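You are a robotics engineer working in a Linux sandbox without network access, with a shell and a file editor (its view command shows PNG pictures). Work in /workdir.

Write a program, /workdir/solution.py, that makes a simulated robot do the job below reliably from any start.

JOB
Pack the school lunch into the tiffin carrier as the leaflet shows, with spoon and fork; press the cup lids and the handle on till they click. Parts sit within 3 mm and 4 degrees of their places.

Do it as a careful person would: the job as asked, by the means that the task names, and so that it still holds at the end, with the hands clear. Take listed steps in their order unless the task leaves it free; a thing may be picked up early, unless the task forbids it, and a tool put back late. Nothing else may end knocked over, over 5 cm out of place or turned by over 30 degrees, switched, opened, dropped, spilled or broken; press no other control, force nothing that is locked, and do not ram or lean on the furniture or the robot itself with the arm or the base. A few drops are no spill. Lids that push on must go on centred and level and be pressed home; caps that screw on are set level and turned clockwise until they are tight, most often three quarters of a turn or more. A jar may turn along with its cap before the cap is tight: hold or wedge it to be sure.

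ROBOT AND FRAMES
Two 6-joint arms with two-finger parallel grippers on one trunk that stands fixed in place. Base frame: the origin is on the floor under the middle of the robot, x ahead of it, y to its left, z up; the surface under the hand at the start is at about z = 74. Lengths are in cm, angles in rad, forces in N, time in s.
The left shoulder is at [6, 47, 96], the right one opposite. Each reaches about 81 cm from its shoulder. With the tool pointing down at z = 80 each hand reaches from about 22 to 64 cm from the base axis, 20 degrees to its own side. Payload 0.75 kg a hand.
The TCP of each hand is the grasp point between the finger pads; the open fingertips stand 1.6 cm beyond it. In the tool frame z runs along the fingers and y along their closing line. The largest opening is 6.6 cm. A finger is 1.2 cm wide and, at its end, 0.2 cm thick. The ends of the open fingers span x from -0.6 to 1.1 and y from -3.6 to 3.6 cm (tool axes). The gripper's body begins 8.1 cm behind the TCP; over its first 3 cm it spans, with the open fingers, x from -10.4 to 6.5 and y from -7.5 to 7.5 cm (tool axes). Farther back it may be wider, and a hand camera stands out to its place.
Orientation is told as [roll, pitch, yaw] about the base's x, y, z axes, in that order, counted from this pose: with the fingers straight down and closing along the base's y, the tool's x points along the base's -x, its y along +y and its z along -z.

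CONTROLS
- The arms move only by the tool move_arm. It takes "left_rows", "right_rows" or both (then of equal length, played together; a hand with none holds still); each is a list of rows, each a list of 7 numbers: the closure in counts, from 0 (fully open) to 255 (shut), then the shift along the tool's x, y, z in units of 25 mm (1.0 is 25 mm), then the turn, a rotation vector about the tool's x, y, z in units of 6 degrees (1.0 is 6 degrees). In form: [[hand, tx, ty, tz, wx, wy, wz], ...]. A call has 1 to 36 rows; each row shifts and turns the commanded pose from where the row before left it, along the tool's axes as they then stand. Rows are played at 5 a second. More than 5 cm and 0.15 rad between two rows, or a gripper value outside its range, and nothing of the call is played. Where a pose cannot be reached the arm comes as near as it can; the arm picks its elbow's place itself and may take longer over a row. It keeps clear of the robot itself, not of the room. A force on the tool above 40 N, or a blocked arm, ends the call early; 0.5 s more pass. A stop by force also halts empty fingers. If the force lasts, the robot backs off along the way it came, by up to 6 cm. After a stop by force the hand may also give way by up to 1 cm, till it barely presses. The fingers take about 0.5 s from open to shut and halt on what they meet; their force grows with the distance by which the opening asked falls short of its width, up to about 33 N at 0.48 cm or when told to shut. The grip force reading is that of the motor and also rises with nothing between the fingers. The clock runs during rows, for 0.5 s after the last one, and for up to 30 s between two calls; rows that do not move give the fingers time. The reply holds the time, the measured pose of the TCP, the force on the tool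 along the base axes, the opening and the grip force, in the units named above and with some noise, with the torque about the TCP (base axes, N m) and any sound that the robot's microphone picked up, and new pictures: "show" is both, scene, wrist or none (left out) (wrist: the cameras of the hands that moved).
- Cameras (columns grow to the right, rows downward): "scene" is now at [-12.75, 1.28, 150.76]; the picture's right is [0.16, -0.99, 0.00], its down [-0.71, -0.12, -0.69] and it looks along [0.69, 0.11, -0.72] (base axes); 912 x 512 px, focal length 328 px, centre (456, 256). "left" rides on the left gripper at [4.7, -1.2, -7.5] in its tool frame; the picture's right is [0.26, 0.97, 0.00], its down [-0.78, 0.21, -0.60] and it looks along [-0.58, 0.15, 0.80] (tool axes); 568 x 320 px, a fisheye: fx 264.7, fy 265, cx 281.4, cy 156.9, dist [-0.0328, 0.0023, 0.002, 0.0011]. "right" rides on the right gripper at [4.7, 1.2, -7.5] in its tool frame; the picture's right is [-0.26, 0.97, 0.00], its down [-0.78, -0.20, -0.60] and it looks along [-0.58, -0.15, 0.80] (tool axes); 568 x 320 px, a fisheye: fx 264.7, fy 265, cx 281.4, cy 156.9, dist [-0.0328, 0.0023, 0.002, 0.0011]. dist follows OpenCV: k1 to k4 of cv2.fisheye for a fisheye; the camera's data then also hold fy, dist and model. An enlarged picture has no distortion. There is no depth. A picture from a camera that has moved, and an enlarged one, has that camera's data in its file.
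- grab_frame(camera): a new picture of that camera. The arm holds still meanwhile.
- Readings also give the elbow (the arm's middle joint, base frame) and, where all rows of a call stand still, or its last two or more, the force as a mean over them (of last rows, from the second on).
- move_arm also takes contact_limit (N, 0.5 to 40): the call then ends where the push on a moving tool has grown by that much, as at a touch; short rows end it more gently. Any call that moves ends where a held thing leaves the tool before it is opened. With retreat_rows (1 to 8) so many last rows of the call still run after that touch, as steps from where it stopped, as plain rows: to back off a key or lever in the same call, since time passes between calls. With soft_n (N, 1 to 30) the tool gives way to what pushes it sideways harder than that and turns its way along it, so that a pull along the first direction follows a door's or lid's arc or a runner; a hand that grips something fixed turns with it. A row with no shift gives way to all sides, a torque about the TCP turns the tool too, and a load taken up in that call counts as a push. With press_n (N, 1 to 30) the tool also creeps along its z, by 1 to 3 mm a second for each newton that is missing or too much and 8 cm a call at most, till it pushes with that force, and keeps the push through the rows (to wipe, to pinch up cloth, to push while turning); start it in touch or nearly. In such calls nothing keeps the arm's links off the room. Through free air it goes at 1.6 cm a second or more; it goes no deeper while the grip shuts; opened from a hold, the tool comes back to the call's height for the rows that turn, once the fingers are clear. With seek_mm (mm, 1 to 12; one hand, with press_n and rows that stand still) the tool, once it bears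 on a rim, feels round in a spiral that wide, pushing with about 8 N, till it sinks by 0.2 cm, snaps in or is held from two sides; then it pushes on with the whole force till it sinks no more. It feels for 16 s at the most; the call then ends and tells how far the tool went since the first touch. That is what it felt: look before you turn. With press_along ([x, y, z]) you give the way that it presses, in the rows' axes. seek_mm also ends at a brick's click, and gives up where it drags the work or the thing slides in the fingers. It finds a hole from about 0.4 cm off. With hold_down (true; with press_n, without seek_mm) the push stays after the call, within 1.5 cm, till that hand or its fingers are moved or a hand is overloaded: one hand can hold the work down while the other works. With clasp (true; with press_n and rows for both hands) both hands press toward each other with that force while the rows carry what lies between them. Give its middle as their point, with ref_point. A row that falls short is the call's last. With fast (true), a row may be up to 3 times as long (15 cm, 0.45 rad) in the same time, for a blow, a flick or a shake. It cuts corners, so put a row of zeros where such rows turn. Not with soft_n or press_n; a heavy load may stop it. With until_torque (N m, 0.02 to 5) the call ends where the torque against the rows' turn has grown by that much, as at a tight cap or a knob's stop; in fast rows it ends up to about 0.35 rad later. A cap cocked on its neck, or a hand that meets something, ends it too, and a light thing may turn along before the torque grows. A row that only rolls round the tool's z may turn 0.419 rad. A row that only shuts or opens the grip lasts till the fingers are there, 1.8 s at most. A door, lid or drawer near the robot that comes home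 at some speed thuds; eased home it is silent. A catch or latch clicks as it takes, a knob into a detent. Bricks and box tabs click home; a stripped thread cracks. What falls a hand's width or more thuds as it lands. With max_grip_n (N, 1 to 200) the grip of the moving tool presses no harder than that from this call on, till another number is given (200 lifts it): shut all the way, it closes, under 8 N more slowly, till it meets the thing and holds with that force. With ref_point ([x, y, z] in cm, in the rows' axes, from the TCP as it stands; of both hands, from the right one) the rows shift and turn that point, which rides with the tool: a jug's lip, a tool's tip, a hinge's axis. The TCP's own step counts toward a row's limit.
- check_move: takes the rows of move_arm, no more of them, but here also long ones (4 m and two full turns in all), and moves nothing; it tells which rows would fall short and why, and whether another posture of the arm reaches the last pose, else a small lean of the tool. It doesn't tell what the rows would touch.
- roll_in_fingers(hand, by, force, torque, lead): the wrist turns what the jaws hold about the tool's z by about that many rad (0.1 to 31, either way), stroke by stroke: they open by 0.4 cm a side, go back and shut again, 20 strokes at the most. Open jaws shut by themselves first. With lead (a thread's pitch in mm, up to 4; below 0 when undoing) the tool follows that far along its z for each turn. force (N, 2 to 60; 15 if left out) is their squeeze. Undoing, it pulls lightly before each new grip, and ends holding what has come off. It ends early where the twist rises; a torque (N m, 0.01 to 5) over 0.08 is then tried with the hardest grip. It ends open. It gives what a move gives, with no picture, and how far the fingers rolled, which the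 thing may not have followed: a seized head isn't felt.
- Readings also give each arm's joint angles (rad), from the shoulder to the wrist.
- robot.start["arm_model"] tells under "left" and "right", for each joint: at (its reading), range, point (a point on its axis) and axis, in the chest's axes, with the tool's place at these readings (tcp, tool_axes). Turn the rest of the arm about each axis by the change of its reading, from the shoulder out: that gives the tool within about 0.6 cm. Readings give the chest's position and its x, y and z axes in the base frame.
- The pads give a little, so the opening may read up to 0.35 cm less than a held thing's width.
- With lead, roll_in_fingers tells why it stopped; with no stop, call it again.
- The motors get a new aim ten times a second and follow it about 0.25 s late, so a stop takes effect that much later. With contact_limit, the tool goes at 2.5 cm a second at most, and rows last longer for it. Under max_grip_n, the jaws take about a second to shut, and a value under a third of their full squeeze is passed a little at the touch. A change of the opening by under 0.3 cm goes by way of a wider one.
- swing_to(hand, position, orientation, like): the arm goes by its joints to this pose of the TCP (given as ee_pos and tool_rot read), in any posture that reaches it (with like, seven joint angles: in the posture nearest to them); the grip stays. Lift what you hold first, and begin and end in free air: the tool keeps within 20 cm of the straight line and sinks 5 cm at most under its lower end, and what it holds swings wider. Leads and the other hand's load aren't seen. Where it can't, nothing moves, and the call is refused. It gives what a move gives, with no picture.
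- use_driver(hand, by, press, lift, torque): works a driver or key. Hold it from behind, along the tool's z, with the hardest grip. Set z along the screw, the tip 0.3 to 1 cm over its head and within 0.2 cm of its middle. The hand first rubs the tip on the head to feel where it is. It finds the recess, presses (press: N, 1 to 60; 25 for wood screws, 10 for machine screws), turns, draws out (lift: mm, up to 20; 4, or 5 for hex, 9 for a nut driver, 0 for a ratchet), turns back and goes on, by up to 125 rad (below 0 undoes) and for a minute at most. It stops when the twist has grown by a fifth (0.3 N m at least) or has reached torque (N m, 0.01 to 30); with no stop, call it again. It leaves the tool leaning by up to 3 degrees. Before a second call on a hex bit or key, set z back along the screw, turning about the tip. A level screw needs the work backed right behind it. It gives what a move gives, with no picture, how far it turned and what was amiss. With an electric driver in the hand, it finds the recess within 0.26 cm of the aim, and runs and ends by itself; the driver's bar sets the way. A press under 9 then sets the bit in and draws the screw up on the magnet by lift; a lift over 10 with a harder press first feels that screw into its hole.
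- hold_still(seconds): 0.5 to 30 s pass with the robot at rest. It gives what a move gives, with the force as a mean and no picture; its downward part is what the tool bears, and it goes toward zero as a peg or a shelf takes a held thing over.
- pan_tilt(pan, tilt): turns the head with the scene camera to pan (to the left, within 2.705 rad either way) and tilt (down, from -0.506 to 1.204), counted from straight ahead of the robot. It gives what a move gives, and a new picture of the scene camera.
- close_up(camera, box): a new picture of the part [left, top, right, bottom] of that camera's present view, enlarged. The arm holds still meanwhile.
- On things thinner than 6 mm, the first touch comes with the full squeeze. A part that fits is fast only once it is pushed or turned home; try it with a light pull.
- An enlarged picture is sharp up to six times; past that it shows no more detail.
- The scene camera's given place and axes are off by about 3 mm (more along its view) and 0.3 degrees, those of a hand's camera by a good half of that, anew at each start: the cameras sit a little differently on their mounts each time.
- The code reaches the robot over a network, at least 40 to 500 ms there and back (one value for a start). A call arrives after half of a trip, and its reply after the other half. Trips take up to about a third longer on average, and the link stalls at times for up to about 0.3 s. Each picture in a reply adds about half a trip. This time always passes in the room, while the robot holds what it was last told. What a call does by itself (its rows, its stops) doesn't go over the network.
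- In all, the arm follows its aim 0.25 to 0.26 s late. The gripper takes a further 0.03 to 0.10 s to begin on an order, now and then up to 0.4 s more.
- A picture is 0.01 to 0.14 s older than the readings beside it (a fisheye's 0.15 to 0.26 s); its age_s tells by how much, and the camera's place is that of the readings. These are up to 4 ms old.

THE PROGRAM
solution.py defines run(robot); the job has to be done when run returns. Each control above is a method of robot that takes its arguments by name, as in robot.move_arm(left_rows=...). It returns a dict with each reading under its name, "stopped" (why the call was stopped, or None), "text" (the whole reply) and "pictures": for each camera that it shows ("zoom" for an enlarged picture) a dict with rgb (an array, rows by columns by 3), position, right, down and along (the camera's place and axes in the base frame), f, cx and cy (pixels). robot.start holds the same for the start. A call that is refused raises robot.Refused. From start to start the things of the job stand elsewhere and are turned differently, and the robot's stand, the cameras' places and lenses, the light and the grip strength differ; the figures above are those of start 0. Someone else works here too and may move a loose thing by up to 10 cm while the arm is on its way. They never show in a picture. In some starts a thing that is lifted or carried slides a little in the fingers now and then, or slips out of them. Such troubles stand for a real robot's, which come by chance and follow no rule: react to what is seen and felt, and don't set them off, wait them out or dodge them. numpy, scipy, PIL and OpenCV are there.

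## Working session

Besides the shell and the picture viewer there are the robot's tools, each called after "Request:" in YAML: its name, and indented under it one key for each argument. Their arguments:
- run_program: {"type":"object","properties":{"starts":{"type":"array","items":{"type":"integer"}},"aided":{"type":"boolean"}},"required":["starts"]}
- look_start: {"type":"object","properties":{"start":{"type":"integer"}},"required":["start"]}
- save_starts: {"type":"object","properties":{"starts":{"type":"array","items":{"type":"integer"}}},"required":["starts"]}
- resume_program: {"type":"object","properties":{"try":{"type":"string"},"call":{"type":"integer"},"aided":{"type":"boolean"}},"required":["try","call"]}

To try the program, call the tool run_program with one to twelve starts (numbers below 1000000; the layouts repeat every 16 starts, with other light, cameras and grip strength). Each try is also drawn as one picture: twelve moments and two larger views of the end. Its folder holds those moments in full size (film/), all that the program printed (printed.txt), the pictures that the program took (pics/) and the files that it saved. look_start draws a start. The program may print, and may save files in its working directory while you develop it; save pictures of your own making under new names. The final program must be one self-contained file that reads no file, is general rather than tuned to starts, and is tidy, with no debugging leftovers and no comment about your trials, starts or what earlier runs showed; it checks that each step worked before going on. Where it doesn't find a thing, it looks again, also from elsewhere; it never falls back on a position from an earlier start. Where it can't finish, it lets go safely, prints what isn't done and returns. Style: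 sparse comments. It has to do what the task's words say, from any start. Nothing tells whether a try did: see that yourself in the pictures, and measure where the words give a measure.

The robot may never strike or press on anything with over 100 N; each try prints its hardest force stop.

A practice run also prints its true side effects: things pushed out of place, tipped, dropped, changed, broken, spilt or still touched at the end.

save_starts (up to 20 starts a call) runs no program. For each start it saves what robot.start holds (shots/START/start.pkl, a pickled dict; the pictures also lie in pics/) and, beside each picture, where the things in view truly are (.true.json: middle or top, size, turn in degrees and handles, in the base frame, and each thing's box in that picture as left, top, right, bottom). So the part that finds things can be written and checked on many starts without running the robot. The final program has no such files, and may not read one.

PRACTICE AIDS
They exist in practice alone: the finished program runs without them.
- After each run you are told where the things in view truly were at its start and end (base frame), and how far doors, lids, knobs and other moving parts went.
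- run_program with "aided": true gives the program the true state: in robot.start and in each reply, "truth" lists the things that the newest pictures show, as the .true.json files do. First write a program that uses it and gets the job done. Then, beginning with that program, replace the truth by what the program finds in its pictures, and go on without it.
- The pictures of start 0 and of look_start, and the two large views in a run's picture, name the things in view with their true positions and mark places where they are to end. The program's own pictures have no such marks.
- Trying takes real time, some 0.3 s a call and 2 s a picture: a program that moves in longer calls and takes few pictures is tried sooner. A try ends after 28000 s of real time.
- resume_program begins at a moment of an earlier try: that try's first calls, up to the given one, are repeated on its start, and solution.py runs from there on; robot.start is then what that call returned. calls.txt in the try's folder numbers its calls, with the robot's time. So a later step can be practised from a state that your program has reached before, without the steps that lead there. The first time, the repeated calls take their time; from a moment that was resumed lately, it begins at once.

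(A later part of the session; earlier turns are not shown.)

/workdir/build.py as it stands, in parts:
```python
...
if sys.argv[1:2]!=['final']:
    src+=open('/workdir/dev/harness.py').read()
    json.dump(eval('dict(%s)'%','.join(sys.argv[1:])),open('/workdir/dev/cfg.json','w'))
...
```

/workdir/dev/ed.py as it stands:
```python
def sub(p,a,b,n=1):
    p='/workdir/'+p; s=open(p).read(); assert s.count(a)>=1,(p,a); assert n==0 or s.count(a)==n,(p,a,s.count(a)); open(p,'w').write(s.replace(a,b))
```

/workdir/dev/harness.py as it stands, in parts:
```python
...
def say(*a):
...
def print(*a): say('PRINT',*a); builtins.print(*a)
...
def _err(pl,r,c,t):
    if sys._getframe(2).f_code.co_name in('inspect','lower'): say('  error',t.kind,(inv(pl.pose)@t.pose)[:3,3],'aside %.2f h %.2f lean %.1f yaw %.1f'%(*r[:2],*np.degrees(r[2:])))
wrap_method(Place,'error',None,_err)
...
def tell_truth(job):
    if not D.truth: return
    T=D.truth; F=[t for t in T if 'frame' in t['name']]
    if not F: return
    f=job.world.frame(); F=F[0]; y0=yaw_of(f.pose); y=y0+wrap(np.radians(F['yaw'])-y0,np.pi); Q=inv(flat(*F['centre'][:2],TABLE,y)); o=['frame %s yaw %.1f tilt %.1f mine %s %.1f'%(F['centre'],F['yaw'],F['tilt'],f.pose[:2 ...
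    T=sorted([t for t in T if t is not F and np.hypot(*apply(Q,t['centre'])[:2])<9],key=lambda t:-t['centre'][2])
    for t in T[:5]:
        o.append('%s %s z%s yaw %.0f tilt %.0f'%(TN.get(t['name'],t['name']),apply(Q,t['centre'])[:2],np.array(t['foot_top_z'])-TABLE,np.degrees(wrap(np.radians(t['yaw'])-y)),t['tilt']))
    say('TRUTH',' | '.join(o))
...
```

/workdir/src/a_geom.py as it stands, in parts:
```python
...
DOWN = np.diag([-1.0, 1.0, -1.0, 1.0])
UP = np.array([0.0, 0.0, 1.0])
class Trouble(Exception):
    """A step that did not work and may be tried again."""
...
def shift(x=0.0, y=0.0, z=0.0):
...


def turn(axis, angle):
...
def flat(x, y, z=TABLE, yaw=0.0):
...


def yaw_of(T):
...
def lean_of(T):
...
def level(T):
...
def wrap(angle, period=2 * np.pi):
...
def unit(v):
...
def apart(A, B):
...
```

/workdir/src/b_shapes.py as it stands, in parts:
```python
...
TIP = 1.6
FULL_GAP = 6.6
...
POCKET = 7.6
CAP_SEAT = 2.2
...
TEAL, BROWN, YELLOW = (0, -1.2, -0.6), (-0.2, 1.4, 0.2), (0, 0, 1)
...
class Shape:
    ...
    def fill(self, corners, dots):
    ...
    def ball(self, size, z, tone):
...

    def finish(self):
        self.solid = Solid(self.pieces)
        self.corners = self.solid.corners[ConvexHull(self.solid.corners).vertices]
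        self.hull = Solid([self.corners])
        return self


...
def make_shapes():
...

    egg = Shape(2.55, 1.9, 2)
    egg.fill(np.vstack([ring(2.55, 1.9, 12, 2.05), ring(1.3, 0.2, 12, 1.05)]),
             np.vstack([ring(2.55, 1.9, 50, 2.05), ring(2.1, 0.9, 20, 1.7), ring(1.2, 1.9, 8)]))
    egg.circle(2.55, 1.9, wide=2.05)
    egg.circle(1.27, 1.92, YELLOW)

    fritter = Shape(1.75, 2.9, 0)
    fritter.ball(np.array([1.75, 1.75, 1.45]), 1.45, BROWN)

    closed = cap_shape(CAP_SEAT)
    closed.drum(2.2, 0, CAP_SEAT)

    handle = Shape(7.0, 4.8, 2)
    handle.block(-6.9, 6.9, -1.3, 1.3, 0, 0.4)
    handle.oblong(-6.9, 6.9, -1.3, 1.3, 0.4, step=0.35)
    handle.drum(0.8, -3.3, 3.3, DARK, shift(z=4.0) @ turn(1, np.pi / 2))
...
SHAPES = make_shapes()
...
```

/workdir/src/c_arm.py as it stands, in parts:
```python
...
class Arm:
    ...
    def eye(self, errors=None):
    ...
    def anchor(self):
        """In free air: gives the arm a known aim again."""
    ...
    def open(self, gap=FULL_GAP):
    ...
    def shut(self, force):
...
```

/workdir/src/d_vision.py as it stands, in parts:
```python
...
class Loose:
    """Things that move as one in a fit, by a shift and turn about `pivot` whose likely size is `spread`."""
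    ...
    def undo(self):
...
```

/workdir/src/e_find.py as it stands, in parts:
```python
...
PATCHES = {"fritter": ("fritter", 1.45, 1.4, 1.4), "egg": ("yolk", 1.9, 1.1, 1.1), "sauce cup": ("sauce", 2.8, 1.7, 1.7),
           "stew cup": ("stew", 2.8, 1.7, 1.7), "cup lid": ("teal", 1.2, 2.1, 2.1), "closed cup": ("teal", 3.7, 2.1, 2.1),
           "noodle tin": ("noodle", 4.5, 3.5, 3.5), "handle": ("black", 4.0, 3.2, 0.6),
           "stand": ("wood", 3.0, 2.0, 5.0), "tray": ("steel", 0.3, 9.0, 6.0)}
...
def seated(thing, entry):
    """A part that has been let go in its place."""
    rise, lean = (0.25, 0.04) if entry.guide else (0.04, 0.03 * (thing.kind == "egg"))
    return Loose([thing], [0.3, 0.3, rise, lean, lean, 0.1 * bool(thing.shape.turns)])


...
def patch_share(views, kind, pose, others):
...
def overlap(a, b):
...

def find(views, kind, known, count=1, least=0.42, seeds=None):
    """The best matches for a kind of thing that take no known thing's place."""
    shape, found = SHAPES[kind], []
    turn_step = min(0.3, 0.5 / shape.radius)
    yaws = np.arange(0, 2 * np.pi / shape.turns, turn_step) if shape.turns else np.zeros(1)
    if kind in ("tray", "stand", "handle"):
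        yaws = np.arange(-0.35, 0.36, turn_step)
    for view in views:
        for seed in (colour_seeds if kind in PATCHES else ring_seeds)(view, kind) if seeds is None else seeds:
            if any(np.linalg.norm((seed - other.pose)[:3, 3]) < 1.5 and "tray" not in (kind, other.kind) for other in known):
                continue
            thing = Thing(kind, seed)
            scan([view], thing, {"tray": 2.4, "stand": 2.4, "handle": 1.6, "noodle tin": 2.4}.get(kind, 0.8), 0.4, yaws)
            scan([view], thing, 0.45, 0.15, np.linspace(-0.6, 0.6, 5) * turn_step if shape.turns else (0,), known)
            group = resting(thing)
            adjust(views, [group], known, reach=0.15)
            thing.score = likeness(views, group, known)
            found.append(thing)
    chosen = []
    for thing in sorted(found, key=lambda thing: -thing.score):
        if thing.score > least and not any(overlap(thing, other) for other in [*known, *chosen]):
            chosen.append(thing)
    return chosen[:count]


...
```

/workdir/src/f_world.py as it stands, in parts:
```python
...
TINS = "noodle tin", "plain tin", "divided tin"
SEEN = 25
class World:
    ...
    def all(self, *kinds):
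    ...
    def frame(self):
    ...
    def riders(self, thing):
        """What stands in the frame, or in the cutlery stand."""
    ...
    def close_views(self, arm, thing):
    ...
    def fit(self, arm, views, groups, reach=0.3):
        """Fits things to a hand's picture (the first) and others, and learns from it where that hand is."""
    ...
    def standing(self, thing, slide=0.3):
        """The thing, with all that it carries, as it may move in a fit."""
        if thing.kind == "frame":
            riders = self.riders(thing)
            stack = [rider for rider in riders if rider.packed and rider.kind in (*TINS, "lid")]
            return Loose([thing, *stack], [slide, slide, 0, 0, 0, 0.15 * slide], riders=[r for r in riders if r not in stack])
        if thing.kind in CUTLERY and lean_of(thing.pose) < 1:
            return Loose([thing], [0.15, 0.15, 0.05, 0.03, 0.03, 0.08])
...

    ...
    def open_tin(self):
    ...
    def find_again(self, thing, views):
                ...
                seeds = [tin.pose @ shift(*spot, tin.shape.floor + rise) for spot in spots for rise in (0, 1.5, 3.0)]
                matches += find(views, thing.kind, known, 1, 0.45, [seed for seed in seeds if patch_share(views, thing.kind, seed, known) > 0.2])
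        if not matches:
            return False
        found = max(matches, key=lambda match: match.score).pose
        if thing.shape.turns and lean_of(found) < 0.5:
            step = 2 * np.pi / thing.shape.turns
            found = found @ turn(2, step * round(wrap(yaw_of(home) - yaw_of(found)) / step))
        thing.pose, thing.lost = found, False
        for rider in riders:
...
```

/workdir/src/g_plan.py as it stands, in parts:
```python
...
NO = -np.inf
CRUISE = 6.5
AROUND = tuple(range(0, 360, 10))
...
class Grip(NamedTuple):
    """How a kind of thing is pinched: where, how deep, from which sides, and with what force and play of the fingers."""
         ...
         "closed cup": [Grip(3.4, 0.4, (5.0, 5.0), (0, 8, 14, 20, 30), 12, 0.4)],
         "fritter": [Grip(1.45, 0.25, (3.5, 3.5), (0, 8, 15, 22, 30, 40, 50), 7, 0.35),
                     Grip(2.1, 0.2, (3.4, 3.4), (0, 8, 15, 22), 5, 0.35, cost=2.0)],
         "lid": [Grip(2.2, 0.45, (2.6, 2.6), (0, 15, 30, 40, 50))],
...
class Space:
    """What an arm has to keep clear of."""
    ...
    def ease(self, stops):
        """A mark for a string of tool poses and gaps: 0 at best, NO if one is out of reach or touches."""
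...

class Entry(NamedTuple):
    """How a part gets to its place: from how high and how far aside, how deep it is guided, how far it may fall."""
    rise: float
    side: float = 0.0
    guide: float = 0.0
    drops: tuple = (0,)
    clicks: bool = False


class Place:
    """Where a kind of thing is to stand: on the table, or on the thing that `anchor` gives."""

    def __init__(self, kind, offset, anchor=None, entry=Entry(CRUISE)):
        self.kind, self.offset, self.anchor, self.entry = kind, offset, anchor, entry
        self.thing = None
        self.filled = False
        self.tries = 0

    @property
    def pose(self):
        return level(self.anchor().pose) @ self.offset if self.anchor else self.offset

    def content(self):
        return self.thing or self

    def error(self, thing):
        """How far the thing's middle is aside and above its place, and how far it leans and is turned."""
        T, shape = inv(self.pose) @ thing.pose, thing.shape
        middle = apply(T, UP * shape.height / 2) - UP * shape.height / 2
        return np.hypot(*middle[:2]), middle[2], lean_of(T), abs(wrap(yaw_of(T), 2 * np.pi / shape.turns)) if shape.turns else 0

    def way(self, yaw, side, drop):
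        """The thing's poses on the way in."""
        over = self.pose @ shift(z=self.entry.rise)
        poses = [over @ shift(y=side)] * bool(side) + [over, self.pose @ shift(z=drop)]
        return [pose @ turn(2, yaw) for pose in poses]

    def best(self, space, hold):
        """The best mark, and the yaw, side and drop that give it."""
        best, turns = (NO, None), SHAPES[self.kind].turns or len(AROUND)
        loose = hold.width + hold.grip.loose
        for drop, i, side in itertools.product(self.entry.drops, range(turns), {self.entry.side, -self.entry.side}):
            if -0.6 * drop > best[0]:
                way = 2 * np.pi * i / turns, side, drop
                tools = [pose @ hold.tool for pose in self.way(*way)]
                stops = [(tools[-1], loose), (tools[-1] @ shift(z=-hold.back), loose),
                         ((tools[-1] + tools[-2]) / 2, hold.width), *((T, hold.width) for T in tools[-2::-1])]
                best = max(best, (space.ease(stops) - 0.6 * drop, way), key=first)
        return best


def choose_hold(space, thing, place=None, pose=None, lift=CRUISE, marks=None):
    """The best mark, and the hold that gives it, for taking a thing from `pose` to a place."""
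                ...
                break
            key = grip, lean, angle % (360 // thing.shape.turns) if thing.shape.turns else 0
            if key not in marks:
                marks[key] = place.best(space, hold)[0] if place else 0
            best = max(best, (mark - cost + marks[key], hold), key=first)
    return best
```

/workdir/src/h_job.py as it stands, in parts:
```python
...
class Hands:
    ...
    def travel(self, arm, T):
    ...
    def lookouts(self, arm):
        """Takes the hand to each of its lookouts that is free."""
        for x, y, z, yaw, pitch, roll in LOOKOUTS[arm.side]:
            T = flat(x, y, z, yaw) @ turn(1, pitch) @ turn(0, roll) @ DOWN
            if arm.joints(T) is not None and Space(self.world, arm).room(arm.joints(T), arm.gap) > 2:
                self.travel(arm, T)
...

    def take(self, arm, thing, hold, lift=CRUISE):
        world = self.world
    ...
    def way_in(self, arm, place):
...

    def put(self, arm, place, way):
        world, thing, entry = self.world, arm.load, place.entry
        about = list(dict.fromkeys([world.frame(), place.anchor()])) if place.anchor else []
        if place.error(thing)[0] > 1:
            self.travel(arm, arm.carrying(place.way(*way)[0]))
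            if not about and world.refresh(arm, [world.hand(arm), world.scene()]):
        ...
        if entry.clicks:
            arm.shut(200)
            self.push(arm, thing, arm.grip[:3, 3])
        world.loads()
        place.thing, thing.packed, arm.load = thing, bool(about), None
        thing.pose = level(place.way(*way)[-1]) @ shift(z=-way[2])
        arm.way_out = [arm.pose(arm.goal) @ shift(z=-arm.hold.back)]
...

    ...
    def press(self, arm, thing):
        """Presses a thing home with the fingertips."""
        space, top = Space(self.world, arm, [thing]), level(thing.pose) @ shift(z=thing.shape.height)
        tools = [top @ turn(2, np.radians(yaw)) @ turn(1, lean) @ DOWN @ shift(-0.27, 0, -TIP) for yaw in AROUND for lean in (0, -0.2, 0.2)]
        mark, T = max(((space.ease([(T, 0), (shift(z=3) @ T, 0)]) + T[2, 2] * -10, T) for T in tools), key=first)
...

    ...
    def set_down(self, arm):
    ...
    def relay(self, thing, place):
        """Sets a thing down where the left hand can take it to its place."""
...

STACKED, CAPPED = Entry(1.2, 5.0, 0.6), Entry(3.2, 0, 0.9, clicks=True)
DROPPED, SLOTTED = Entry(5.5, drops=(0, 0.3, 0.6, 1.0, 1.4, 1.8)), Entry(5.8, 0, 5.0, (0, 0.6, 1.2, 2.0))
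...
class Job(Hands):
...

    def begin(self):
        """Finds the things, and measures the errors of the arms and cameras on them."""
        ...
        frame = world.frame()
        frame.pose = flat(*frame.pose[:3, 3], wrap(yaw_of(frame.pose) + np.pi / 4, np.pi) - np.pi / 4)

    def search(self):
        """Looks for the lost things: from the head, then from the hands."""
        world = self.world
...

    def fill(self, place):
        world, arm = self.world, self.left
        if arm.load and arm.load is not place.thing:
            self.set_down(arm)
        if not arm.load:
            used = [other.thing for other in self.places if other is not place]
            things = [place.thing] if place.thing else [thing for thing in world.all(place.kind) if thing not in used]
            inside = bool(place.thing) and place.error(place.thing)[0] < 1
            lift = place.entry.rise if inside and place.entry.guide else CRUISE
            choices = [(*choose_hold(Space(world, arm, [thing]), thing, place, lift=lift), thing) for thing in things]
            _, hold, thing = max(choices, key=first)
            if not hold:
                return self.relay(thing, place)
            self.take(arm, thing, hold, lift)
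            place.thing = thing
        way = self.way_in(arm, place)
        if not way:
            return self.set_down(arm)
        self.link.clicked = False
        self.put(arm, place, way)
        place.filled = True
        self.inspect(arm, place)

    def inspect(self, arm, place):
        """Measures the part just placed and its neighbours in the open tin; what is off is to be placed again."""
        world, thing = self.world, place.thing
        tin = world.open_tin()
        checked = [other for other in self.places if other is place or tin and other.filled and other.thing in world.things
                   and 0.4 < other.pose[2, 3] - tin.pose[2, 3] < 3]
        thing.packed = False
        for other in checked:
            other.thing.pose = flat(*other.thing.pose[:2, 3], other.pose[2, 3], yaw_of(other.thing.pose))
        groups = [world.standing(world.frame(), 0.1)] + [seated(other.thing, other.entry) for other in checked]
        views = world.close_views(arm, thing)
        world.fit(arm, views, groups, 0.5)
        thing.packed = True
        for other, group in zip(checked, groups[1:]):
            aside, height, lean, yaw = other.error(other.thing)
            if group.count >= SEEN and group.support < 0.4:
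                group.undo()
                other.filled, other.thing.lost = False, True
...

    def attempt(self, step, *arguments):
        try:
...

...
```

```bash
cd /workdir/dev; python3 - <<'E'
import pickle
L=pickle.load(open('/workdir/runs/018_start3/log.pkl','rb'))
for a,b in ((318,336),(370,390),(472,490)):
    print([(n,r['left_finger_gap'],r['left_finger_force']) for n,name,k,r in L if a<=n<=b and 'left_finger_gap' in r])
E
sed -n '/^ 227 .*CHECK/,/^ 280 .*CHECK/p' ../runs/018_start3/log.txt | cut -c1-250 | grep -E "TAKE|PUT|CHECK|PRINT|grip|push"
```

```text
[(319, 5.3, 0.0), (320, 3.4, 8.0), (321, 3.4, 7.8), (324, 3.4, 7.1), (327, 3.4, 7.5), (328, 3.4, 7.9), (329, 3.4, 7.6), (330, 3.4, 7.8), (333, 3.4, 8.1), (334, 3.97, 0.1), (335, 3.99, 0.0)]
[(370, 3.98, 0.0), (371, 3.99, 0.0), (372, 3.96, 0.0), (373, 3.98, 0.1), (374, 3.21, 3.8), (375, 3.21, 4.3), (378, 3.21, 4.1), (379, 3.21, 4.2), (380, 3.21, 4.1), (383, 3.21, 4.5), (384, 3.21, 4.0), (385, 3.21, 3.9), (386, 3.21, 3.9), (387, 3.81, 0.1), (388, 3.81, 0.1)]
[(472, 5.28, 0.1), (473, 5.28, 0.3), (474, 5.29, 0.0), (475, 5.28, 0.1), (476, 2.96, 6.8), (477, 2.96, 7.0), (480, 2.96, 6.8), (481, 2.96, 6.8), (482, 2.96, 7.3), (485, 2.96, 7.0), (486, 2.96, 6.6), (487, 3.52, 0.1), (488, 3.58, 0.0)]
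 227  415.7 CHECKPOINT 227 done 7 cpu 105 17:56 MB 505
 228  451.8 TAKE right cup lid [ 32.38 -16.32  73.98] lean 14 w 5.0/6.6
 240  469.8   grip off [0.01 0.06 -0.02 | -0.8 0.5 0.6] gap 5.05
 240  469.8 PUT cup lid [33.  8. 74.] way [5.24 0.   0.  ]
 250  494.4 CHECKPOINT 250 done 7 cpu 142 17:59 MB 505
 250  494.4 TAKE left cup lid [33.  8. 74.] lean 8 w 5.0/6.6
 262  518.4   grip off [0.05 0.02 0.13 | -0.1 -0.7 0.2] gap 5.05
 262  518.4 PUT cup lid [52.92 24.69 82.39] way [5.24 0.   0.  ]
 280  544.0 CHECKPOINT 280 done 8 cpu 154 18:01 MB 505
```

```bash
cd /workdir/dev; python3 - <<'E'
from ed import sub
import re
sub('src/b_shapes.py','fritter.ball(np.array([1.75, 1.75, 1.45]), 1.45, BROWN)','fritter.ball(np.array([1.7, 1.7, 1.44]), 1.45, BROWN)')
sub('src/g_plan.py','''         "fritter": [Grip(1.45, 0.25, (3.5, 3.5), (0, 8, 15, 22, 30, 40, 50), 7, 0.35),
                     Grip(2.1, 0.2, (3.4, 3.4), (0, 8, 15, 22), 5, 0.35, cost=2.0)],''','''         "fritter": [Grip(2.0, 0.2, (3.3, 3.3), (0, 8, 15, 22), 6, 0.35),
                     Grip(2.25, 0.2, (3.15, 3.15), (0, 8, 15, 22), 6, 0.35, cost=1.0),
                     Grip(1.45, 0.25, (3.45, 3.45), (15, 30, 40, 50), 7, 0.35, cost=0.6)],''')
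s=open('/workdir/src/g_plan.py').read()
a=s.index('class Entry'); b=s.index('    def error(self, thing)')
s=s[:a]+'''class Entry(NamedTuple):
    """How a part gets to its place: from how high and how far aside, how deep it is guided, how far it may fall,
    and by what share it follows the part beneath where that is off the frame's axis."""
    rise: float
    side: float = 0.0
    guide: float = 0.0
    drops: tuple = (0,)
    follows: float = 0.55
    clicks: bool = False


class Place:
    """Where a kind of thing is to stand: on the table, or in the frame and on the part in the place `base`."""

    def __init__(self, kind, offset, frame=None, base=None, entry=Entry(CRUISE)):
        self.kind, self.offset, self.frame, self.base, self.entry = kind, offset, frame, base, entry
        self.yaws = np.linspace(0, 2 * np.pi, SHAPES[kind].turns or len(AROUND), endpoint=False)
        self.thing = None
        self.filled = False
        self.tries = 0

    @property
    def pose(self):
        if not self.frame:
            return self.offset
        base, drift = self.base, np.eye(4)
        if base and base.filled:
            off = inv(self.frame.pose @ base.offset) @ base.thing.pose
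            drift = flat(*self.entry.follows * np.array([*off[:2, 3], 0, base.thing.shape.askew(yaw_of(off))]))
        return self.frame.pose @ drift @ self.offset

    def close_by(self, thing):
        """The place as a thing enters it that is nearly there already; None for a thing that is farther off."""
        aside, height, lean, askew = self.error(thing)
        if aside > 0.8 or abs(height) > self.entry.guide + 0.6 or max(lean, abs(askew)) > 0.3:
            return None
        place = copy.copy(self)
        place.yaws = [yaw_of(inv(self.pose) @ thing.pose) - askew]
        place.entry = self.entry._replace(rise=self.entry.guide + 0.7, side=0)
        return place

'''+s[b:]
open('/workdir/src/g_plan.py','w').write(s)
sub('src/g_plan.py','lean_of(T), abs(wrap(yaw_of(T), 2 * np.pi / shape.turns)) if shape.turns else 0','lean_of(T), shape.askew(yaw_of(T))')
sub('src/g_plan.py','''        best, turns = (NO, None), SHAPES[self.kind].turns or len(AROUND)
        loose = hold.width + hold.grip.loose
        for drop, i, side in itertools.product(self.entry.drops, range(turns), {self.entry.side, -self.entry.side}):
            if -0.6 * drop > best[0]:
                way = 2 * np.pi * i / turns, side, drop
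''','''        best, loose = (NO, None), hold.width + hold.grip.loose
        for drop, yaw, side in itertools.product(self.entry.drops, self.yaws, {self.entry.side, -self.entry.side}):
            if -drop > best[0]:
                way = yaw, side, drop
''')
sub('src/g_plan.py','space.ease(stops) - 0.6 * drop','space.ease(stops) - drop')
sub('src/g_plan.py','''            key = grip, lean, angle % (360 // thing.shape.turns) if thing.shape.turns else 0
            if key not in marks:
                marks[key] = place.best(space, hold)[0] if place else 0
            best = max(best, (mark - cost + marks[key], hold), key=first)''','''            key = place and (grip, lean, angle % (360 // len(place.yaws)))
            if key not in marks:
                marks[key] = place.best(space, hold)[0] if place else 0
            best = max(best, (mark - cost + marks[key], hold), key=first)''')
sub('src/b_shapes.py','''    def finish(self):
        self.solid''','''    def askew(self, yaw):
        """How far this yaw is from the nearest at which the part looks as it does unturned."""
        return wrap(yaw, 2 * np.pi / self.turns) if self.turns else 0.0

    def finish(self):
        self.solid''')
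# world
sub('src/f_world.py','''            riders = self.riders(thing)
            stack = [rider for rider in riders if rider.packed and rider.kind in (*TINS, "lid")]
            return Loose([thing, *stack], [slide, slide, 0, 0, 0, 0.15 * slide], riders=[r for r in riders if r not in stack])
''','''            return Loose([thing], [slide, slide, 0, 0, 0, 0.15 * slide], riders=self.riders(thing))
        if thing.packed:
            return Loose([thing], [slide, slide, 0, 0, 0, 0.2 * slide * bool(thing.shape.turns)])
''')
sub('src/f_world.py','''        if thing.shape.turns and lean_of(found) < 0.5:
            step = 2 * np.pi / thing.shape.turns
            found = found @ turn(2, step * round(wrap(yaw_of(home) - yaw_of(found)) / step))
''','''        back = yaw_of(home) - yaw_of(found)
        found = found @ turn(2, back - thing.shape.askew(back))
''')
sub('src/f_world.py','''                matches += find(views, thing.kind, known, 1, 0.45, [seed for seed in seeds if patch_share(views, thing.kind, seed, known) > 0.2])
''','''                seeds = [seed for seed in seeds if patch_share(views, thing.kind, seed, known) > 0.2]
                for match in find(views, thing.kind, known, 4, 0.45, seeds):
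                    match.score -= 0.15 * abs(match.pose[2, 3] - tin.pose[2, 3] - tin.shape.floor)
                    matches += [match] * bool(match.score > 0.35 and apart(match.pose, tin.pose) < 6.2 - thing.shape.radius)
''')
sub('src/e_find.py','''        if thing.score > least and not any(overlap(thing, other) for other in [*known, *chosen]):
''','''        if thing.score > least and not any(overlap(thing, other) or in_line(views, thing, other) for other in [*known, *chosen]):
''')
sub('src/e_find.py','''def find(views, kind''','''def in_line(views, a, b):
    """Whether two things of one kind show at the same spot in all pictures."""
    middles = [thing.pose[:3, 3] + UP * thing.shape.height / 2 for thing in (a, b)]
    return a.kind == b.kind and all(np.linalg.norm(np.cross(unit(middles[0] - view.eye), middles[1] - view.eye)) < 1.2 for view in views)


def find(views, kind''')
sub('src/e_find.py','''    rise, lean = (0.25, 0.04) if entry.guide else (0.04, 0.03 * (thing.kind == "egg"))
''','''    rise, lean = (0.25, 0.04) if entry.guide else (0.06, 0.03 * (thing.kind == "egg"))
''')
# hands
s=open('/workdir/src/h_job.py').read()
def rep(a,b):
    global s
    assert s.count(a)==1,(a,s.count(a)); s=s.replace(a,b)
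rep('''        """Takes the hand to each of its lookouts that is free."""
''','''        """Takes the hand to each of its lookouts that is free."""
        if arm is self.left and self.world.open_tin() and self.overlook(arm, self.world.open_tin()):
            yield
''')
rep('''    def take(self, arm, thing, hold, lift=CRUISE):''','''    def pointing(self, arm, thing, back, gap, leans):
        """The handiest pose in which the fingers point down at a thing from this far back; None if there is none."""
        space, top = Space(self.world, arm, [thing]), level(thing.pose) @ shift(z=thing.shape.height)
        tools = [top @ turn(2, np.radians(yaw)) @ turn(1, lean) @ DOWN @ shift(-0.27, 0, -TIP - back) for yaw in AROUND for lean in leans]
        marks = [space.ease([(T, gap), (T @ shift(z=-2), gap)]) - 4 * T[2, 2] + 0.1 * T[:3, 0] @ arm.pose()[:3, 0] for T in tools]
        return tools[np.argmax(marks)] if max(marks) > NO else None

    def overlook(self, arm, thing):
        """Takes the open hand to where its camera has a clear view of a thing, if it can."""
        T = self.pointing(arm, thing, 5.5, FULL_GAP, (0, 0.25, -0.25, 0.5, -0.5))
        if T is not None:
            self.travel(arm, T)
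            arm.open()
        return T is not None

    def take(self, arm, thing, hold, lift=CRUISE):''')
rep('''        about = list(dict.fromkeys([world.frame(), place.anchor()])) if place.anchor else []
        if place.error(thing)[0] > 1:
''','''        about = self.footing(place)
        if len(place.yaws) > 1:
''')
rep('''    def put(self, arm, place, way):''','''    def footing(self, place):
        """The things by which a place is found."""
        return [] if not place.frame else [place.frame] if not place.base else [*self.footing(place.base)[:1], *self.bases(place)]

    def put(self, arm, place, way):''')
rep('''        return [] if not place.frame else [place.frame] if not place.base else [*self.footing(place.base)[:1], *self.bases(place)]
''','''        things = place.frame, place.frame and self.world.open_tin(), place.base and place.base.thing
        return [thing for thing in dict.fromkeys(things) if thing and thing is not place.thing]
''')
rep('''        place.thing, thing.packed, arm.load = thing, bool(about), None
''','''        thing.packed, arm.load = bool(about), None
''')
a=s.index('        space, top = Space(self.world, arm, [thing]), level(thing.pose) @ shift(z=thing.shape.height)\n        tools = [top @ turn(2, np.radians(yaw)) @ turn(1, lean) @ DOWN @ shift(-0.27, 0, -TIP) for'); b=s.index('        arm.shut(200)\n        self.travel(arm, shift(z=3) @ T)')
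s=s[:a]+'''        T = self.pointing(arm, thing, 0, 0, (0, -0.2, 0.2))
        if T is None:
            raise Trouble(f"the {thing.kind} can't be reached to press it")
'''+s[b:]
a=s.index('STACKED, CAPPED ='); b=s.index('    def begin(self):')
s=s[:a]+'''STACKED, CAPPED = Entry(1.2, 5.0, 0.6), Entry(3.2, 0, 0.9, follows=1, clicks=True)
DROPPED, SLOTTED = Entry(5.5, drops=(0, 0.2, 0.4, 0.7, 1.0, 1.4, 1.8)), Entry(5.8, 0, 5.0, (0, 0.6, 1.2, 2.0))
# What goes on what and where in the frame, in the leaflet's order; the frame's x runs through its posts.
LEAFLET = [("noodle tin", None, (0, 0, 0.4), STACKED),
           *(("egg", "noodle tin", (0, y, 3.2), Entry(3.3, drops=(0, 0.3))) for y in (2.5, -2.5)),
           ("plain tin", "noodle tin", (0, 0, 5.4), STACKED),
           *((cup, "plain tin", (x, 0, 6.2), Entry(5.5)) for cup, x in (("sauce cup", 2.73), ("stew cup", -2.73))),
           *(("cup lid", cup, (x, 0, 6.2 + CAP_SEAT), CAPPED) for cup, x in (("sauce cup", 2.73), ("stew cup", -2.73))),
           ("divided tin", "plain tin", (0, 0, 10.4), STACKED),
           *(("fritter", "divided tin", (x, y, 11.2), DROPPED) for y in (2.18, -2.18) for x in (2.18, -2.18)),
           ("lid", "divided tin", (0, 0, 15.4), STACKED),
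           ("handle", None, (0, 0, 18.2), Entry(2.3, 0, 1.5, clicks=True)),
           ("spoon", None, (-POCKET, 0, 8.5), SLOTTED), ("fork", None, (POCKET, 0, 8.5), SLOTTED)]
TRIES = 8


class Job(Hands):
    def __init__(self, robot):
        super().__init__(robot)
        self.places = []
        for kind, base, offset, entry in LEAFLET:
            base = next((place for place in self.places if place.kind == base), None)
            self.places.append(Place(kind, shift(*offset), None, base, entry))

'''+s[b:]
rep('''        frame.pose = flat(*frame.pose[:3, 3], wrap(yaw_of(frame.pose) + np.pi / 4, np.pi) - np.pi / 4)
''','''        frame.pose = flat(*frame.pose[:3, 3], wrap(yaw_of(frame.pose) + np.pi / 4, np.pi) - np.pi / 4)
        for place in self.places:
            place.frame = frame
''')
a=s.index('    def fill(self, place):'); b=s.index('    def attempt(self')
s=s[:a]+'''    def fill(self, place):
        world, arm, goal = self.world, self.left, place
        if arm.load and arm.load is not place.thing:
            self.set_down(arm)
        if not arm.load:
            used, marks = [other.thing for other in self.places if other is not place], {}
            things = [place.thing] if place.thing else [thing for thing in world.all(place.kind) if thing not in used]
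            goal = place.thing and place.close_by(place.thing) or place
            lift = CRUISE if goal is place else goal.entry.rise
            choices = [(*choose_hold(Space(world, arm, [thing]), thing, goal, None, lift, marks), thing) for thing in things]
            _, hold, thing = max(choices, key=first)
            if not hold and goal is not place:
                print(f"The {place.kind} may be a little off, and the fingers can't get at it.")
                place.filled = thing.packed = True
                return
            if not hold:
                return self.relay(thing, place)
            self.take(arm, thing, hold, lift)
            place.thing = thing
        way = self.way_in(arm, goal) or goal is not place and (goal.yaws[0], 0, 0.3)
        if not way:
            return self.set_down(arm)
        self.link.clicked = False
        self.put(arm, goal, way)
        place.filled = True
        if place.entry.clicks:
            self.fasten(arm, place)
        self.inspect(arm, place)

    def fasten(self, arm, place):
        """Sees to it that a part has clicked home; a cup and its lid are one thing from then on."""
        thing, place.filled = place.thing, False
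        if not thing.clicked:
            self.measure(arm, [place])
            if thing.lost or place.error(thing)[0] > 0.4:
                raise Trouble(f"the {place.kind} is not on its seat")
            self.press(arm, thing)
        if not thing.clicked:
            raise Trouble(f"the {place.kind} has not clicked")
        place.filled = True
        if place.base:
            cup = place.base.thing
            cup.kind, cup.shape = "closed cup", SHAPES["closed cup"]
            self.world.things.remove(thing)

    def measure(self, arm, places):
        """Fits the parts in these places anew; gives the places whose parts are off or don't show clearly."""
        world, things = self.world, [place.thing for place in places]
        for place, thing in zip(places, things):
            thing.pose = flat(*thing.pose[:2, 3], place.pose[2, 3], yaw_of(thing.pose))
        groups = [seated(place.thing, place.entry) for place in places]
        views = world.close_views(arm, things[0])
        world.fit(arm, views, [world.standing(thing, 0.12) for thing in self.footing(places[0])] + groups, 0.5)
        doubtful = []
        for place, thing, group in zip(places, things, groups):
            clear = group.count >= SEEN and group.support > 0.5
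            if not clear:
                group.undo()
            coloured = thing.kind in PATCHES and patch_share(views, thing.kind, thing.pose, set(world.things) - {thing}) > 0.45
            thing.lost = group.count >= SEEN and group.support < 0.38 and not coloured
            if thing.lost or not place.holds(thing) or not clear and place is places[0]:
                doubtful.append(place)
        return doubtful

    def inspect(self, arm, place):
        """Measures the part just placed and its neighbours in the open tin; what is off is to be placed again."""
        place = place.base if place.kind == "cup lid" else place
        places = [place] + [other for other in self.places if other.filled and other is not place
                            and not other.entry.guide and other.base is place.base and not place.entry.guide]
        if self.measure(arm, places) and self.overlook(arm, place.thing if place.entry.guide else place.base.thing):
            self.measure(arm, places)
        for other in places:
            thing = other.thing
            other.filled = not thing.lost and (other.holds(thing) or thing.clicked)
            thing.packed = other.filled
            if other.filled:
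                thing.pose = flat(*thing.pose[:2, 3], other.pose[2, 3], yaw_of(thing.pose))
                other.checked = True

'''+s[b:]
open('/workdir/src/h_job.py','w').write(s)
sub('src/g_plan.py','''    def way(self, yaw, side, drop):''','''    def holds(self, thing):
        """Whether the thing sits well enough; the more tries it has taken, the less is asked beyond what the job does."""
        aside, height, lean, askew = self.error(thing)
        if self.entry.guide:
            return height + lean * min(thing.shape.radius, 5.8) < 0.35 + 0.1 * self.entry.guide and abs(askew) < 0.045 + 0.1 * (self.entry.guide > 1)
        return aside < 0.18 + 0.02 * self.tries + 0.06 * self.checked and max(lean, abs(askew)) < 0.055 + 0.01 * self.checked

    def way(self, yaw, side, drop):''')
sub('src/g_plan.py','''        self.filled = False
        self.tries''','''        self.filled = self.checked = False
        self.tries''')
sub('src/h_job.py','''        place.filled = True
        if place.entry.clicks:
            self.fasten''','''        place.filled, place.checked = True, False
        if place.entry.clicks:
            self.fasten''')
sub('dev/harness.py',"in('inspect','lower'): say('  error',t.kind,(inv(pl.pose)@t.pose)[:3,3]","in('holds','lower') and sys._getframe(3).f_code.co_name!='inspect': say('  error',t.kind,(inv(pl.pose)@t.pose)[:3,3]")
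sub('dev/harness.py',"    for t in T[:5]:","    for t in T[:6]:")
E
cd ..; python3 build.py; cat dev/t21.py
```

```text
# planner dry run on true layouts
from lib import *
def job_for(s):
    J=Job(FakeRobot(pickle.load(open(f'/workdir/shots/{s}/start.pkl','rb')))); W=J.world
    for a in J.arms:
        q=a.joints(flat(*PARKED[a.side])@DOWN); a.goal=q; a.read_joints=(lambda q=q:q)
    W.things=true_things(s); f=W.frame(); y=wrap(yaw_of(f.pose)+np.pi/4,np.pi)-np.pi/4; f.pose=flat(*f.pose[:3,3],y)
    yy,zz=np.meshgrid(np.arange(0,46,1.5),np.arange(0,28,1.5)); D=np.c_[73.4-yy.ravel()*.14+zz.ravel()*.5,yy.ravel(),74+zz.ravel()]
    xx,zz=np.meshgrid(np.arange(26,80,1.5),np.arange(0,33,1.5)); W.clutter=np.vstack([D,np.c_[xx.ravel(),xx.ravel()*0+66,74+zz.ravel()]])
    return J
if __name__=='__main__':
  for s in map(int,sys.argv[1:]):
    J=job_for(s); W=J.world; L=J.left; o=[]; t0=time.time()
    si=J.shut_in(); o.append('shut:%s'%(si and si[0].kind))
    for P in J.places:
        k=P.kind; c=[t for t in W.all(k) if not t.packed]
        if not c: c=[Thing(k,flat(*J.free_spots(Thing(k,flat(36,12)))[0]))]; W.things+=c
        t=c[0]; S=Space(W,L,[t]); m,h=choose_hold(S,t,P); tag=''
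        if h is None:
            tag='R'+('l' if choose_hold(S,t)[1] else 'r' if choose_hold(Space(W,J.right,[t]),t)[1] else '!!!')
            m,h=max((choose_hold(S,t,P,flat(*J.free_spots(t)[0],t.pose[2,3],y)) for y in (0,1.57)),key=first)
        if h is None: o.append(k[:3]+' NONE')
        else:
            b=P.best(S,h); o.append('%s%s %.1f l%.0f'%(k[:3],tag,m,np.degrees(np.pi-lean_of(h.tool)))+(' d%.1f'%b[1][2] if b[1][2] else '')+(' w%.1f'%h.width if k in('egg','spoon','fork','fritter') else ''))
        t.pose=P.pose; t.packed=True; P.thing=t
    print(s,'%.0fs'%(time.time()-t0),' | '.join(o),flush=True)
```

```bash
cd /workdir/dev; export OMP_NUM_THREADS=1 OPENBLAS_NUM_THREADS=1; python3 - <<'E'
from ed import sub
sub('dev/t21.py',"    return J\n","    for p in J.places: p.frame=f\n    return J\n")
E
(python3 t21.py 3 5 & python3 t21.py 8 13; wait)
```

```text
3 68s shut:None | noo -0.1 l0 | egg -0.5 l6 w5.1 | egg -0.6 l10 w5.1 | pla -0.0 l0 | sau -0.4 l21 | ste -0.4 l8 | cup -0.4 l8 | cup -0.5 l8 | div -0.3 l30 | fri -1.0 l15 d0.4 w3.3 | fri -1.0 l15 d0.4 w3.3 | fri -1.0 l15 d0.4 w3.3 | fri -1.0 l15 d0.4 w3.3 | lidRr -0.0 l0 | han -0.5 l40 | spo -0.4 l15 w2.8 | for -0.6 l30 w2.2
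8 92s shut:None | noo -0.0 l0 | egg -0.6 l10 w5.1 | egg -0.5 l10 w5.1 | pla -0.0 l0 | sauRr -0.4 l17 | ste -0.4 l8 | cup -0.4 l8 | cup -0.5 l8 | div -0.3 l30 | fri -1.1 l15 d0.4 w3.3 | fri -1.0 l15 d0.4 w3.3 | fri -1.1 l22 d0.4 w3.3 | fri -1.0 l15 d0.4 w3.3 | lidRr -0.0 l0 | han -0.1 l0 | spo -0.4 l30 w2.8 | for -0.7 l30 w2.2
5 86s shut:None | noo -0.0 l0 | egg -0.6 l10 w5.1 | egg -0.5 l10 w5.1 | pla -0.0 l0 | sau -0.4 l21 | ste -0.4 l8 | cup -0.4 l8 | cup -0.5 l8 | div -0.0 l0 | fri -1.0 l15 d0.4 w3.3 | fri -1.1 l8 d0.4 w3.3 | fri -1.0 l15 d0.4 w3.3 | fri -1.2 l15 d0.4 w3.3 | lid -0.4 l40 | han -0.2 l15 | spo -0.3 l15 w2.8 | for -0.6 l30 w2.2
13 79s shut:None | noo -0.0 l0 | egg -1.0 l14 d0.3 w5.1 | egg -0.5 l10 w5.1 | pla -0.0 l0 | sau -0.5 l21 | ste -0.5 l8 | cup -0.4 l8 | cup -0.5 l8 | div -0.3 l30 | fri -1.1 l15 d0.4 w3.3 | fri -1.0 l15 d0.4 w3.3 | fri -1.0 l15 d0.4 w3.3 | fri -1.0 l15 d0.4 w3.3 | lidRr -0.0 l0 | han -0.2 l15 | spo -0.3 l15 w2.8 | for -0.9 l45 w0.2
```

Request:
run_program:
  starts: [0,8]
  aided: true

```text
start 0: the program ran to its end; ended at 317 s after 144 calls; force stops 0; side effects: none; picture: runs/019_start0/film.png
truly, at the start (base frame, cm): tiffin carrier frame middle [52.9, 22.5, 83.8], turned -90.0 degrees; noodle tin middle [58.3, 38.6, 76.8], turned 89.0 degrees; plain tin middle [59.6, 55.2, 76.8], turned 147.0 degrees; divided tin middle [57.4, 5.4, 76.8], turned 107.0 degrees; tiffin carrier lid middle [52.3, -9.4, 75.4], turned 86.0 degrees; boiled egg half middle [42.3, 47.2, 75.3], turned -154.0 degrees; boiled egg half middle [42.4, 39.2, 75.3], turned 56.0 degrees; sweet rice fritter middle [40.0, 62.6, 75.4], turned 105.0 degrees; sweet rice fritter middle [41.2, 20.4, 75.4], turned 0.0 degrees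; sweet rice fritter middle [46.5, 58.2, 75.4], turned -89.0 degrees; sweet rice fritter middle [30.4, 59.8, 75.4], turned -15.0 degrees; stew cup middle [42.8, 11.4, 75.5], turned 167.0 degrees; sauce cup middle [45.2, 4.6, 75.5], turned 92.0 degrees; tiffin spoon middle [31.1, -9.3, 81.1], turned -105.0 degrees; tiffin fork middle [37.3, -11.0, 81.1], turned -105.0 degrees; carrier handle middle [33.8, 23.4, 76.4], turned -90.0 degrees
truly, at the end (base frame, cm): tiffin carrier frame middle [62.5, 21.8, 83.8], turned -89.0 degrees; noodle tin middle [62.6, 21.8, 77.2], turned 169.0 degrees; plain tin middle [62.6, 21.8, 82.2], turned 29.0 degrees; divided tin middle [57.4, 5.4, 76.8], turned 107.0 degrees; tiffin carrier lid middle [52.3, -9.4, 75.4], turned 86.0 degrees; sweet rice fritter middle [40.0, 62.6, 75.4], turned 105.0 degrees; sweet rice fritter middle [41.2, 20.4, 75.4], turned 0.0 degrees; sweet rice fritter middle [46.5, 58.2, 75.4], turned -89.0 degrees; sweet rice fritter middle [30.4, 59.8, 75.4], turned -15.0 degrees; stew cup middle [42.8, 11.4, 75.5], turned 167.0 degrees; sauce cup middle [45.2, 4.6, 75.5], turned 92.0 degrees; tiffin spoon middle [31.1, -9.3, 81.1], turned -105.0 degrees; tiffin fork middle [37.3, -11.0, 81.1], turned -105.0 degrees; carrier handle middle [33.8, 23.4, 76.4], turned -90.0 degrees; teal cup lid middle [32.4, 9.3, 74.6], turned 156.0 degrees; teal cup lid middle [31.8, -0.1, 74.6], turned 171.0 degrees
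Trying again: something has been moved.
Stopping: the sauce cup is out of reach
left: ['sauce cup', 'stew cup', 'cup lid', 'cup lid', 'divided tin', 'fritter', 'fritter', 'fritter', 'fritter', 'lid', 'handle', 'spoon', 'fork']

start 8: the program ran to its end; ended at 1156 s after 555 calls; force stops 1, the hardest at 46 N; side effects: none; picture: runs/019_start8/film.png
truly, at the start (base frame, cm): tiffin carrier frame middle [50.7, 22.1, 83.8], turned 6.0 degrees; noodle tin middle [57.1, 39.4, 76.8], turned 97.0 degrees; plain tin middle [56.1, 54.3, 76.8], turned 96.0 degrees; divided tin middle [61.2, 6.7, 76.8], turned 101.0 degrees; tiffin carrier lid middle [52.7, -9.2, 75.4], turned 89.0 degrees; boiled egg half middle [37.7, 27.0, 75.0], turned 108.0 degrees; boiled egg half middle [35.8, 36.7, 75.3], turned 130.0 degrees; sweet rice fritter middle [41.4, 60.2, 75.4], turned -141.0 degrees; sweet rice fritter middle [46.9, 38.8, 75.4], turned -102.0 degrees; sweet rice fritter middle [33.7, 45.7, 75.8], turned 143.0 degrees; sweet rice fritter middle [30.7, 28.9, 75.4], turned 103.0 degrees; stew cup middle [44.4, 8.5, 75.5], turned 98.0 degrees; sauce cup middle [34.5, -14.8, 75.5], turned 72.0 degrees; tiffin spoon middle [35.6, -8.0, 81.1], turned -91.0 degrees; tiffin fork middle [42.0, -8.1, 81.1], turned -91.0 degrees; carrier handle middle [33.5, 19.2, 76.4], turned -9.0 degrees
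truly, at the end (base frame, cm): tiffin carrier frame middle [49.7, 22.2, 83.8], turned 6.0 degrees; noodle tin middle [49.8, 22.2, 77.2], turned 92.0 degrees; plain tin middle [49.8, 22.3, 82.2], turned 64.0 degrees; divided tin middle [49.7, 22.3, 87.2], turned -175.0 degrees; tiffin carrier lid middle [52.7, -9.2, 75.4], turned 89.0 degrees; sweet rice fritter middle [39.4, 61.7, 75.4], turned -164.0 degrees; sweet rice fritter middle [51.5, 24.6, 86.6], turned 122.0 degrees; sweet rice fritter middle [33.7, 45.7, 75.8], turned 143.0 degrees; sweet rice fritter middle [47.4, 24.2, 86.6], turned 119.0 degrees; tiffin spoon middle [35.6, -8.0, 81.1], turned -91.0 degrees; tiffin fork middle [42.0, -8.1, 81.1], turned -91.0 degrees; carrier handle middle [33.5, 19.2, 76.4], turned -9.0 degrees; steel snack tray middle [37.5, 45.1, 74.4], turned -89.0 degrees; fine-holed die middle [34.4, -33.9, 76.3], turned 90.0 degrees; threaded spindle middle [34.4, -50.0, 79.6], turned 90.0 degrees; wide-holed die middle [34.4, -42.1, 76.3], turned 90.0 degrees
Trying again: something has been moved.
Trying again: the left arm was stopped: stopped in row 6 (left hand): the held thing left the tool; the commanded pose is now the measured one.
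Trying again: the fritter is not between the fingers.
Trying again: the fingers met something at the fritter.
Trying again: the fingers met something at the fritter.
Trying again: the fingers met something at the fritter.
Trying again: the fritter is not between the fingers.
Trying again: the left arm was stopped: stopped in row 7 (left hand): the arm was blocked (hand on something outside); the commanded pose is now the measured one.
Trying again: the left arm was stopped: stopped in row 6 (left hand): the arm was blocked (hand on something outside); the commanded pose is now the measured one.
Trying again: the left arm was stopped: stopped in row 6 (left hand): the arm was blocked (hand on something outside); the commanded pose is now the measured one.
Stopping: the fritter does not get to its place
The left hand is not clear: the left arm was stopped: stopped in row 10 (left hand): the force on the tool passed its limit at 46 N (the readings are from after the stop); the commanded pose is now the measured one.
left: ['fritter', 'fritter', 'lid', 'handle', 'spoon', 'fork']
```

```bash
cd /workdir/runs; grep -E "TRUTH|PRINT|FIND|TAKE|PLACED|REPLY|calib" 019_start0/log.txt | cut -c1-200; tail -n 14 019_start0/log.txt | cut -c1-250; cat 019_start0/printed.txt
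```

```text
  27   85.7 calib left [ 1.27 -0.36 -0.68 -3.41 -2.38 -1.62] [-1.36 -0.19  0.11] [-0.2  -0.2   0.39]
  27   85.7 calib right [-1.87 -0.23 -0.6   5.98  1.24 -1.54] [-0.5  -1.01 -0.08] [ 0.02  0.21 -0.21]
  27   85.7 TRUTH frame [62.4, 21.9, 83.8] yaw -90.0 tilt 0.0 mine [52.6  22.15] -90.2
  27   85.7 TAKE left noodle tin [58.26 38.36 73.96] lean 0 w 0.3/2.1
  31  106.7 FIND frame True [52.6  22.15 73.99] -> [62.32 21.56 73.99]
  31  106.7 PRINT Trying again: something has been moved.
  31  106.7 TRUTH frame [62.4, 21.9, 83.8] yaw -90.0 tilt 0.0 mine [62.32 21.56] -89.6
  31  106.7 TAKE left noodle tin [58.29 38.41 73.97] lean 0 w 0.3/2.1
  58  147.1 PLACED noodle tin True try 2
  58  147.1 TRUTH frame [62.5, 21.8, 83.8] yaw -89.0 tilt 0.0 mine [62.42 21.45] -89.5 | noodle tin [0. 0.] z[0.4 6. ] yaw -102 tilt 0
  58  147.1 TAKE left egg [42.13 47.04 74.34] lean 41 w 5.1/6.6
  83  190.8 PLACED egg True try 1
  83  190.8 TRUTH frame [62.5, 21.8, 83.8] yaw -89.0 tilt 0.0 mine [62.4  21.44] -89.3 | egg [0.05 2.6 ] z[3.2 5.1] yaw 176 tilt 0 | noodle tin [0. 0.] z[0.4 6. ] yaw -102 tilt 0
  83  190.8 TAKE left egg [42.14 39.09 74.32] lean 10 w 5.1/6.6
 115  236.4 PLACED egg True try 1
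 115  236.4 TRUTH frame [62.5, 21.8, 83.8] yaw -89.0 tilt 0.0 mine [62.41 21.45] -89.2 | egg [0.05 2.6 ] z[3.2 5.1] yaw 176 tilt 0 | egg [-0.04 -2.4 ] z[3.2 5.1] yaw -1 tilt 0 | noodle tin [0. 0.] z[0
 115  236.4 TAKE left plain tin [59.65 55.06 73.99] lean 0 w 0.3/2.1
 142  279.8 PLACED plain tin True try 1
 142  279.8 TRUTH frame [62.5, 21.8, 83.8] yaw -89.0 tilt 0.0 mine [62.41 21.44] -89.2 | plain tin [0.  0.1] z[ 5.4 11. ] yaw 118 tilt 0 | egg [0.05 2.6 ] z[3.2 5.1] yaw 176 tilt 0 | egg [-0.04 -2.4 ]
 142  279.8 PRINT Stopping: the sauce cup is out of reach
 143  317.0 PRINT left: ['sauce cup', 'stew cup', 'cup lid', 'cup lid', 'divided tin', 'fritter', 'fritter', 'fritter', 'fritter', 'lid', 'handle', 'spoon', 'fork']
 144  317.0 TRUTH frame [62.5, 21.8, 83.8] yaw -89.0 tilt 0.0 mine [62.41 21.44] -89.2 | plain tin [0.  0.1] z[ 5.4 11. ] yaw 118 tilt 0 | egg [0.05 2.6 ] z[3.2 5.1] yaw 176 tilt 0 | egg [-0.04 -2.4 ]
 134  273.2   settle True 0 [0.06 -0.05 -0.07 | -0.1 0.1 -0.1]
 136  273.2   fit f0136 cam [0.01 0.04 -0.05 | 0.1 -0.0 -0.0] plain tin 0.85/155 [-0.01 0.02 -0.03 | 0.1 0.4 0.0] frame 0.85/211 [-0.00 0.00 0.00 | -0.0 0.0 0.0] noodle tin 0.74/141 [-0.11 0.11 -0.00 | -0.0 -0.0 0.0]
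 137  275.0   settle True 1 [0.04 -0.01 0.00 | -0.2 -0.0 0.0]
 138  276.8   move z10.8 [-0.11 -0.04 -0.44 | 0.0 0.3 0.0] F [0.6, -0.5, 3.4]
 138  276.8   lower True (0, 0)
 140  279.8   move z14.0 [0.04 0.02 0.15 | 0.1 -0.2 0.1] F [1.3, -1.0, -4.2]
 142  279.8   fit f0142 cam [-0.01 -0.05 0.11 | -0.0 -0.1 -0.0] frame 0.83/219 [-0.00 0.02 0.00 | -0.0 0.0 0.1] noodle tin 0.75/168 [0.02 -0.04 0.00 | -0.0 0.0 0.0] plain tin 0.84/212 [-0.06 0.10 0.10 | 0.9 1.1 0.0]
 142  279.8   error plain tin [0.01 0.09 0.1 ] aside 0.04 h 0.10 lean 1.5 yaw 0.0
 142  279.8 PLACED plain tin True try 1
 142  279.8 TRUTH frame [62.5, 21.8, 83.8] yaw -89.0 tilt 0.0 mine [62.41 21.44] -89.2 | plain tin [0.  0.1] z[ 5.4 11. ] yaw 118 tilt 0 | egg [0.05 2.6 ] z[3.2 5.1] yaw 176 tilt 0 | egg [-0.04 -2.4 ] z[3.2 5.1] yaw 0 tilt 0 | noodle tin [0.  0.1] z[
 142  279.8 CHECKPOINT 142 done 4 cpu 80 18:45 MB 502
 142  279.8 PRINT Stopping: the sauce cup is out of reach
 143  317.0 PRINT left: ['sauce cup', 'stew cup', 'cup lid', 'cup lid', 'divided tin', 'fritter', 'fritter', 'fritter', 'fritter', 'lid', 'handle', 'spoon', 'fork']
 144  317.0 TRUTH frame [62.5, 21.8, 83.8] yaw -89.0 tilt 0.0 mine [62.41 21.44] -89.2 | plain tin [0.  0.1] z[ 5.4 11. ] yaw 118 tilt 0 | egg [0.05 2.6 ] z[3.2 5.1] yaw 176 tilt 0 | egg [-0.04 -2.4 ] z[3.2 5.1] yaw 0 tilt 0 | noodle tin [0.  0.1] z[
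Trying again: something has been moved.
Stopping: the sauce cup is out of reach
left: ['sauce cup', 'stew cup', 'cup lid', 'cup lid', 'divided tin', 'fritter', 'fritter', 'fritter', 'fritter', 'lid', 'handle', 'spoon', 'fork']
```

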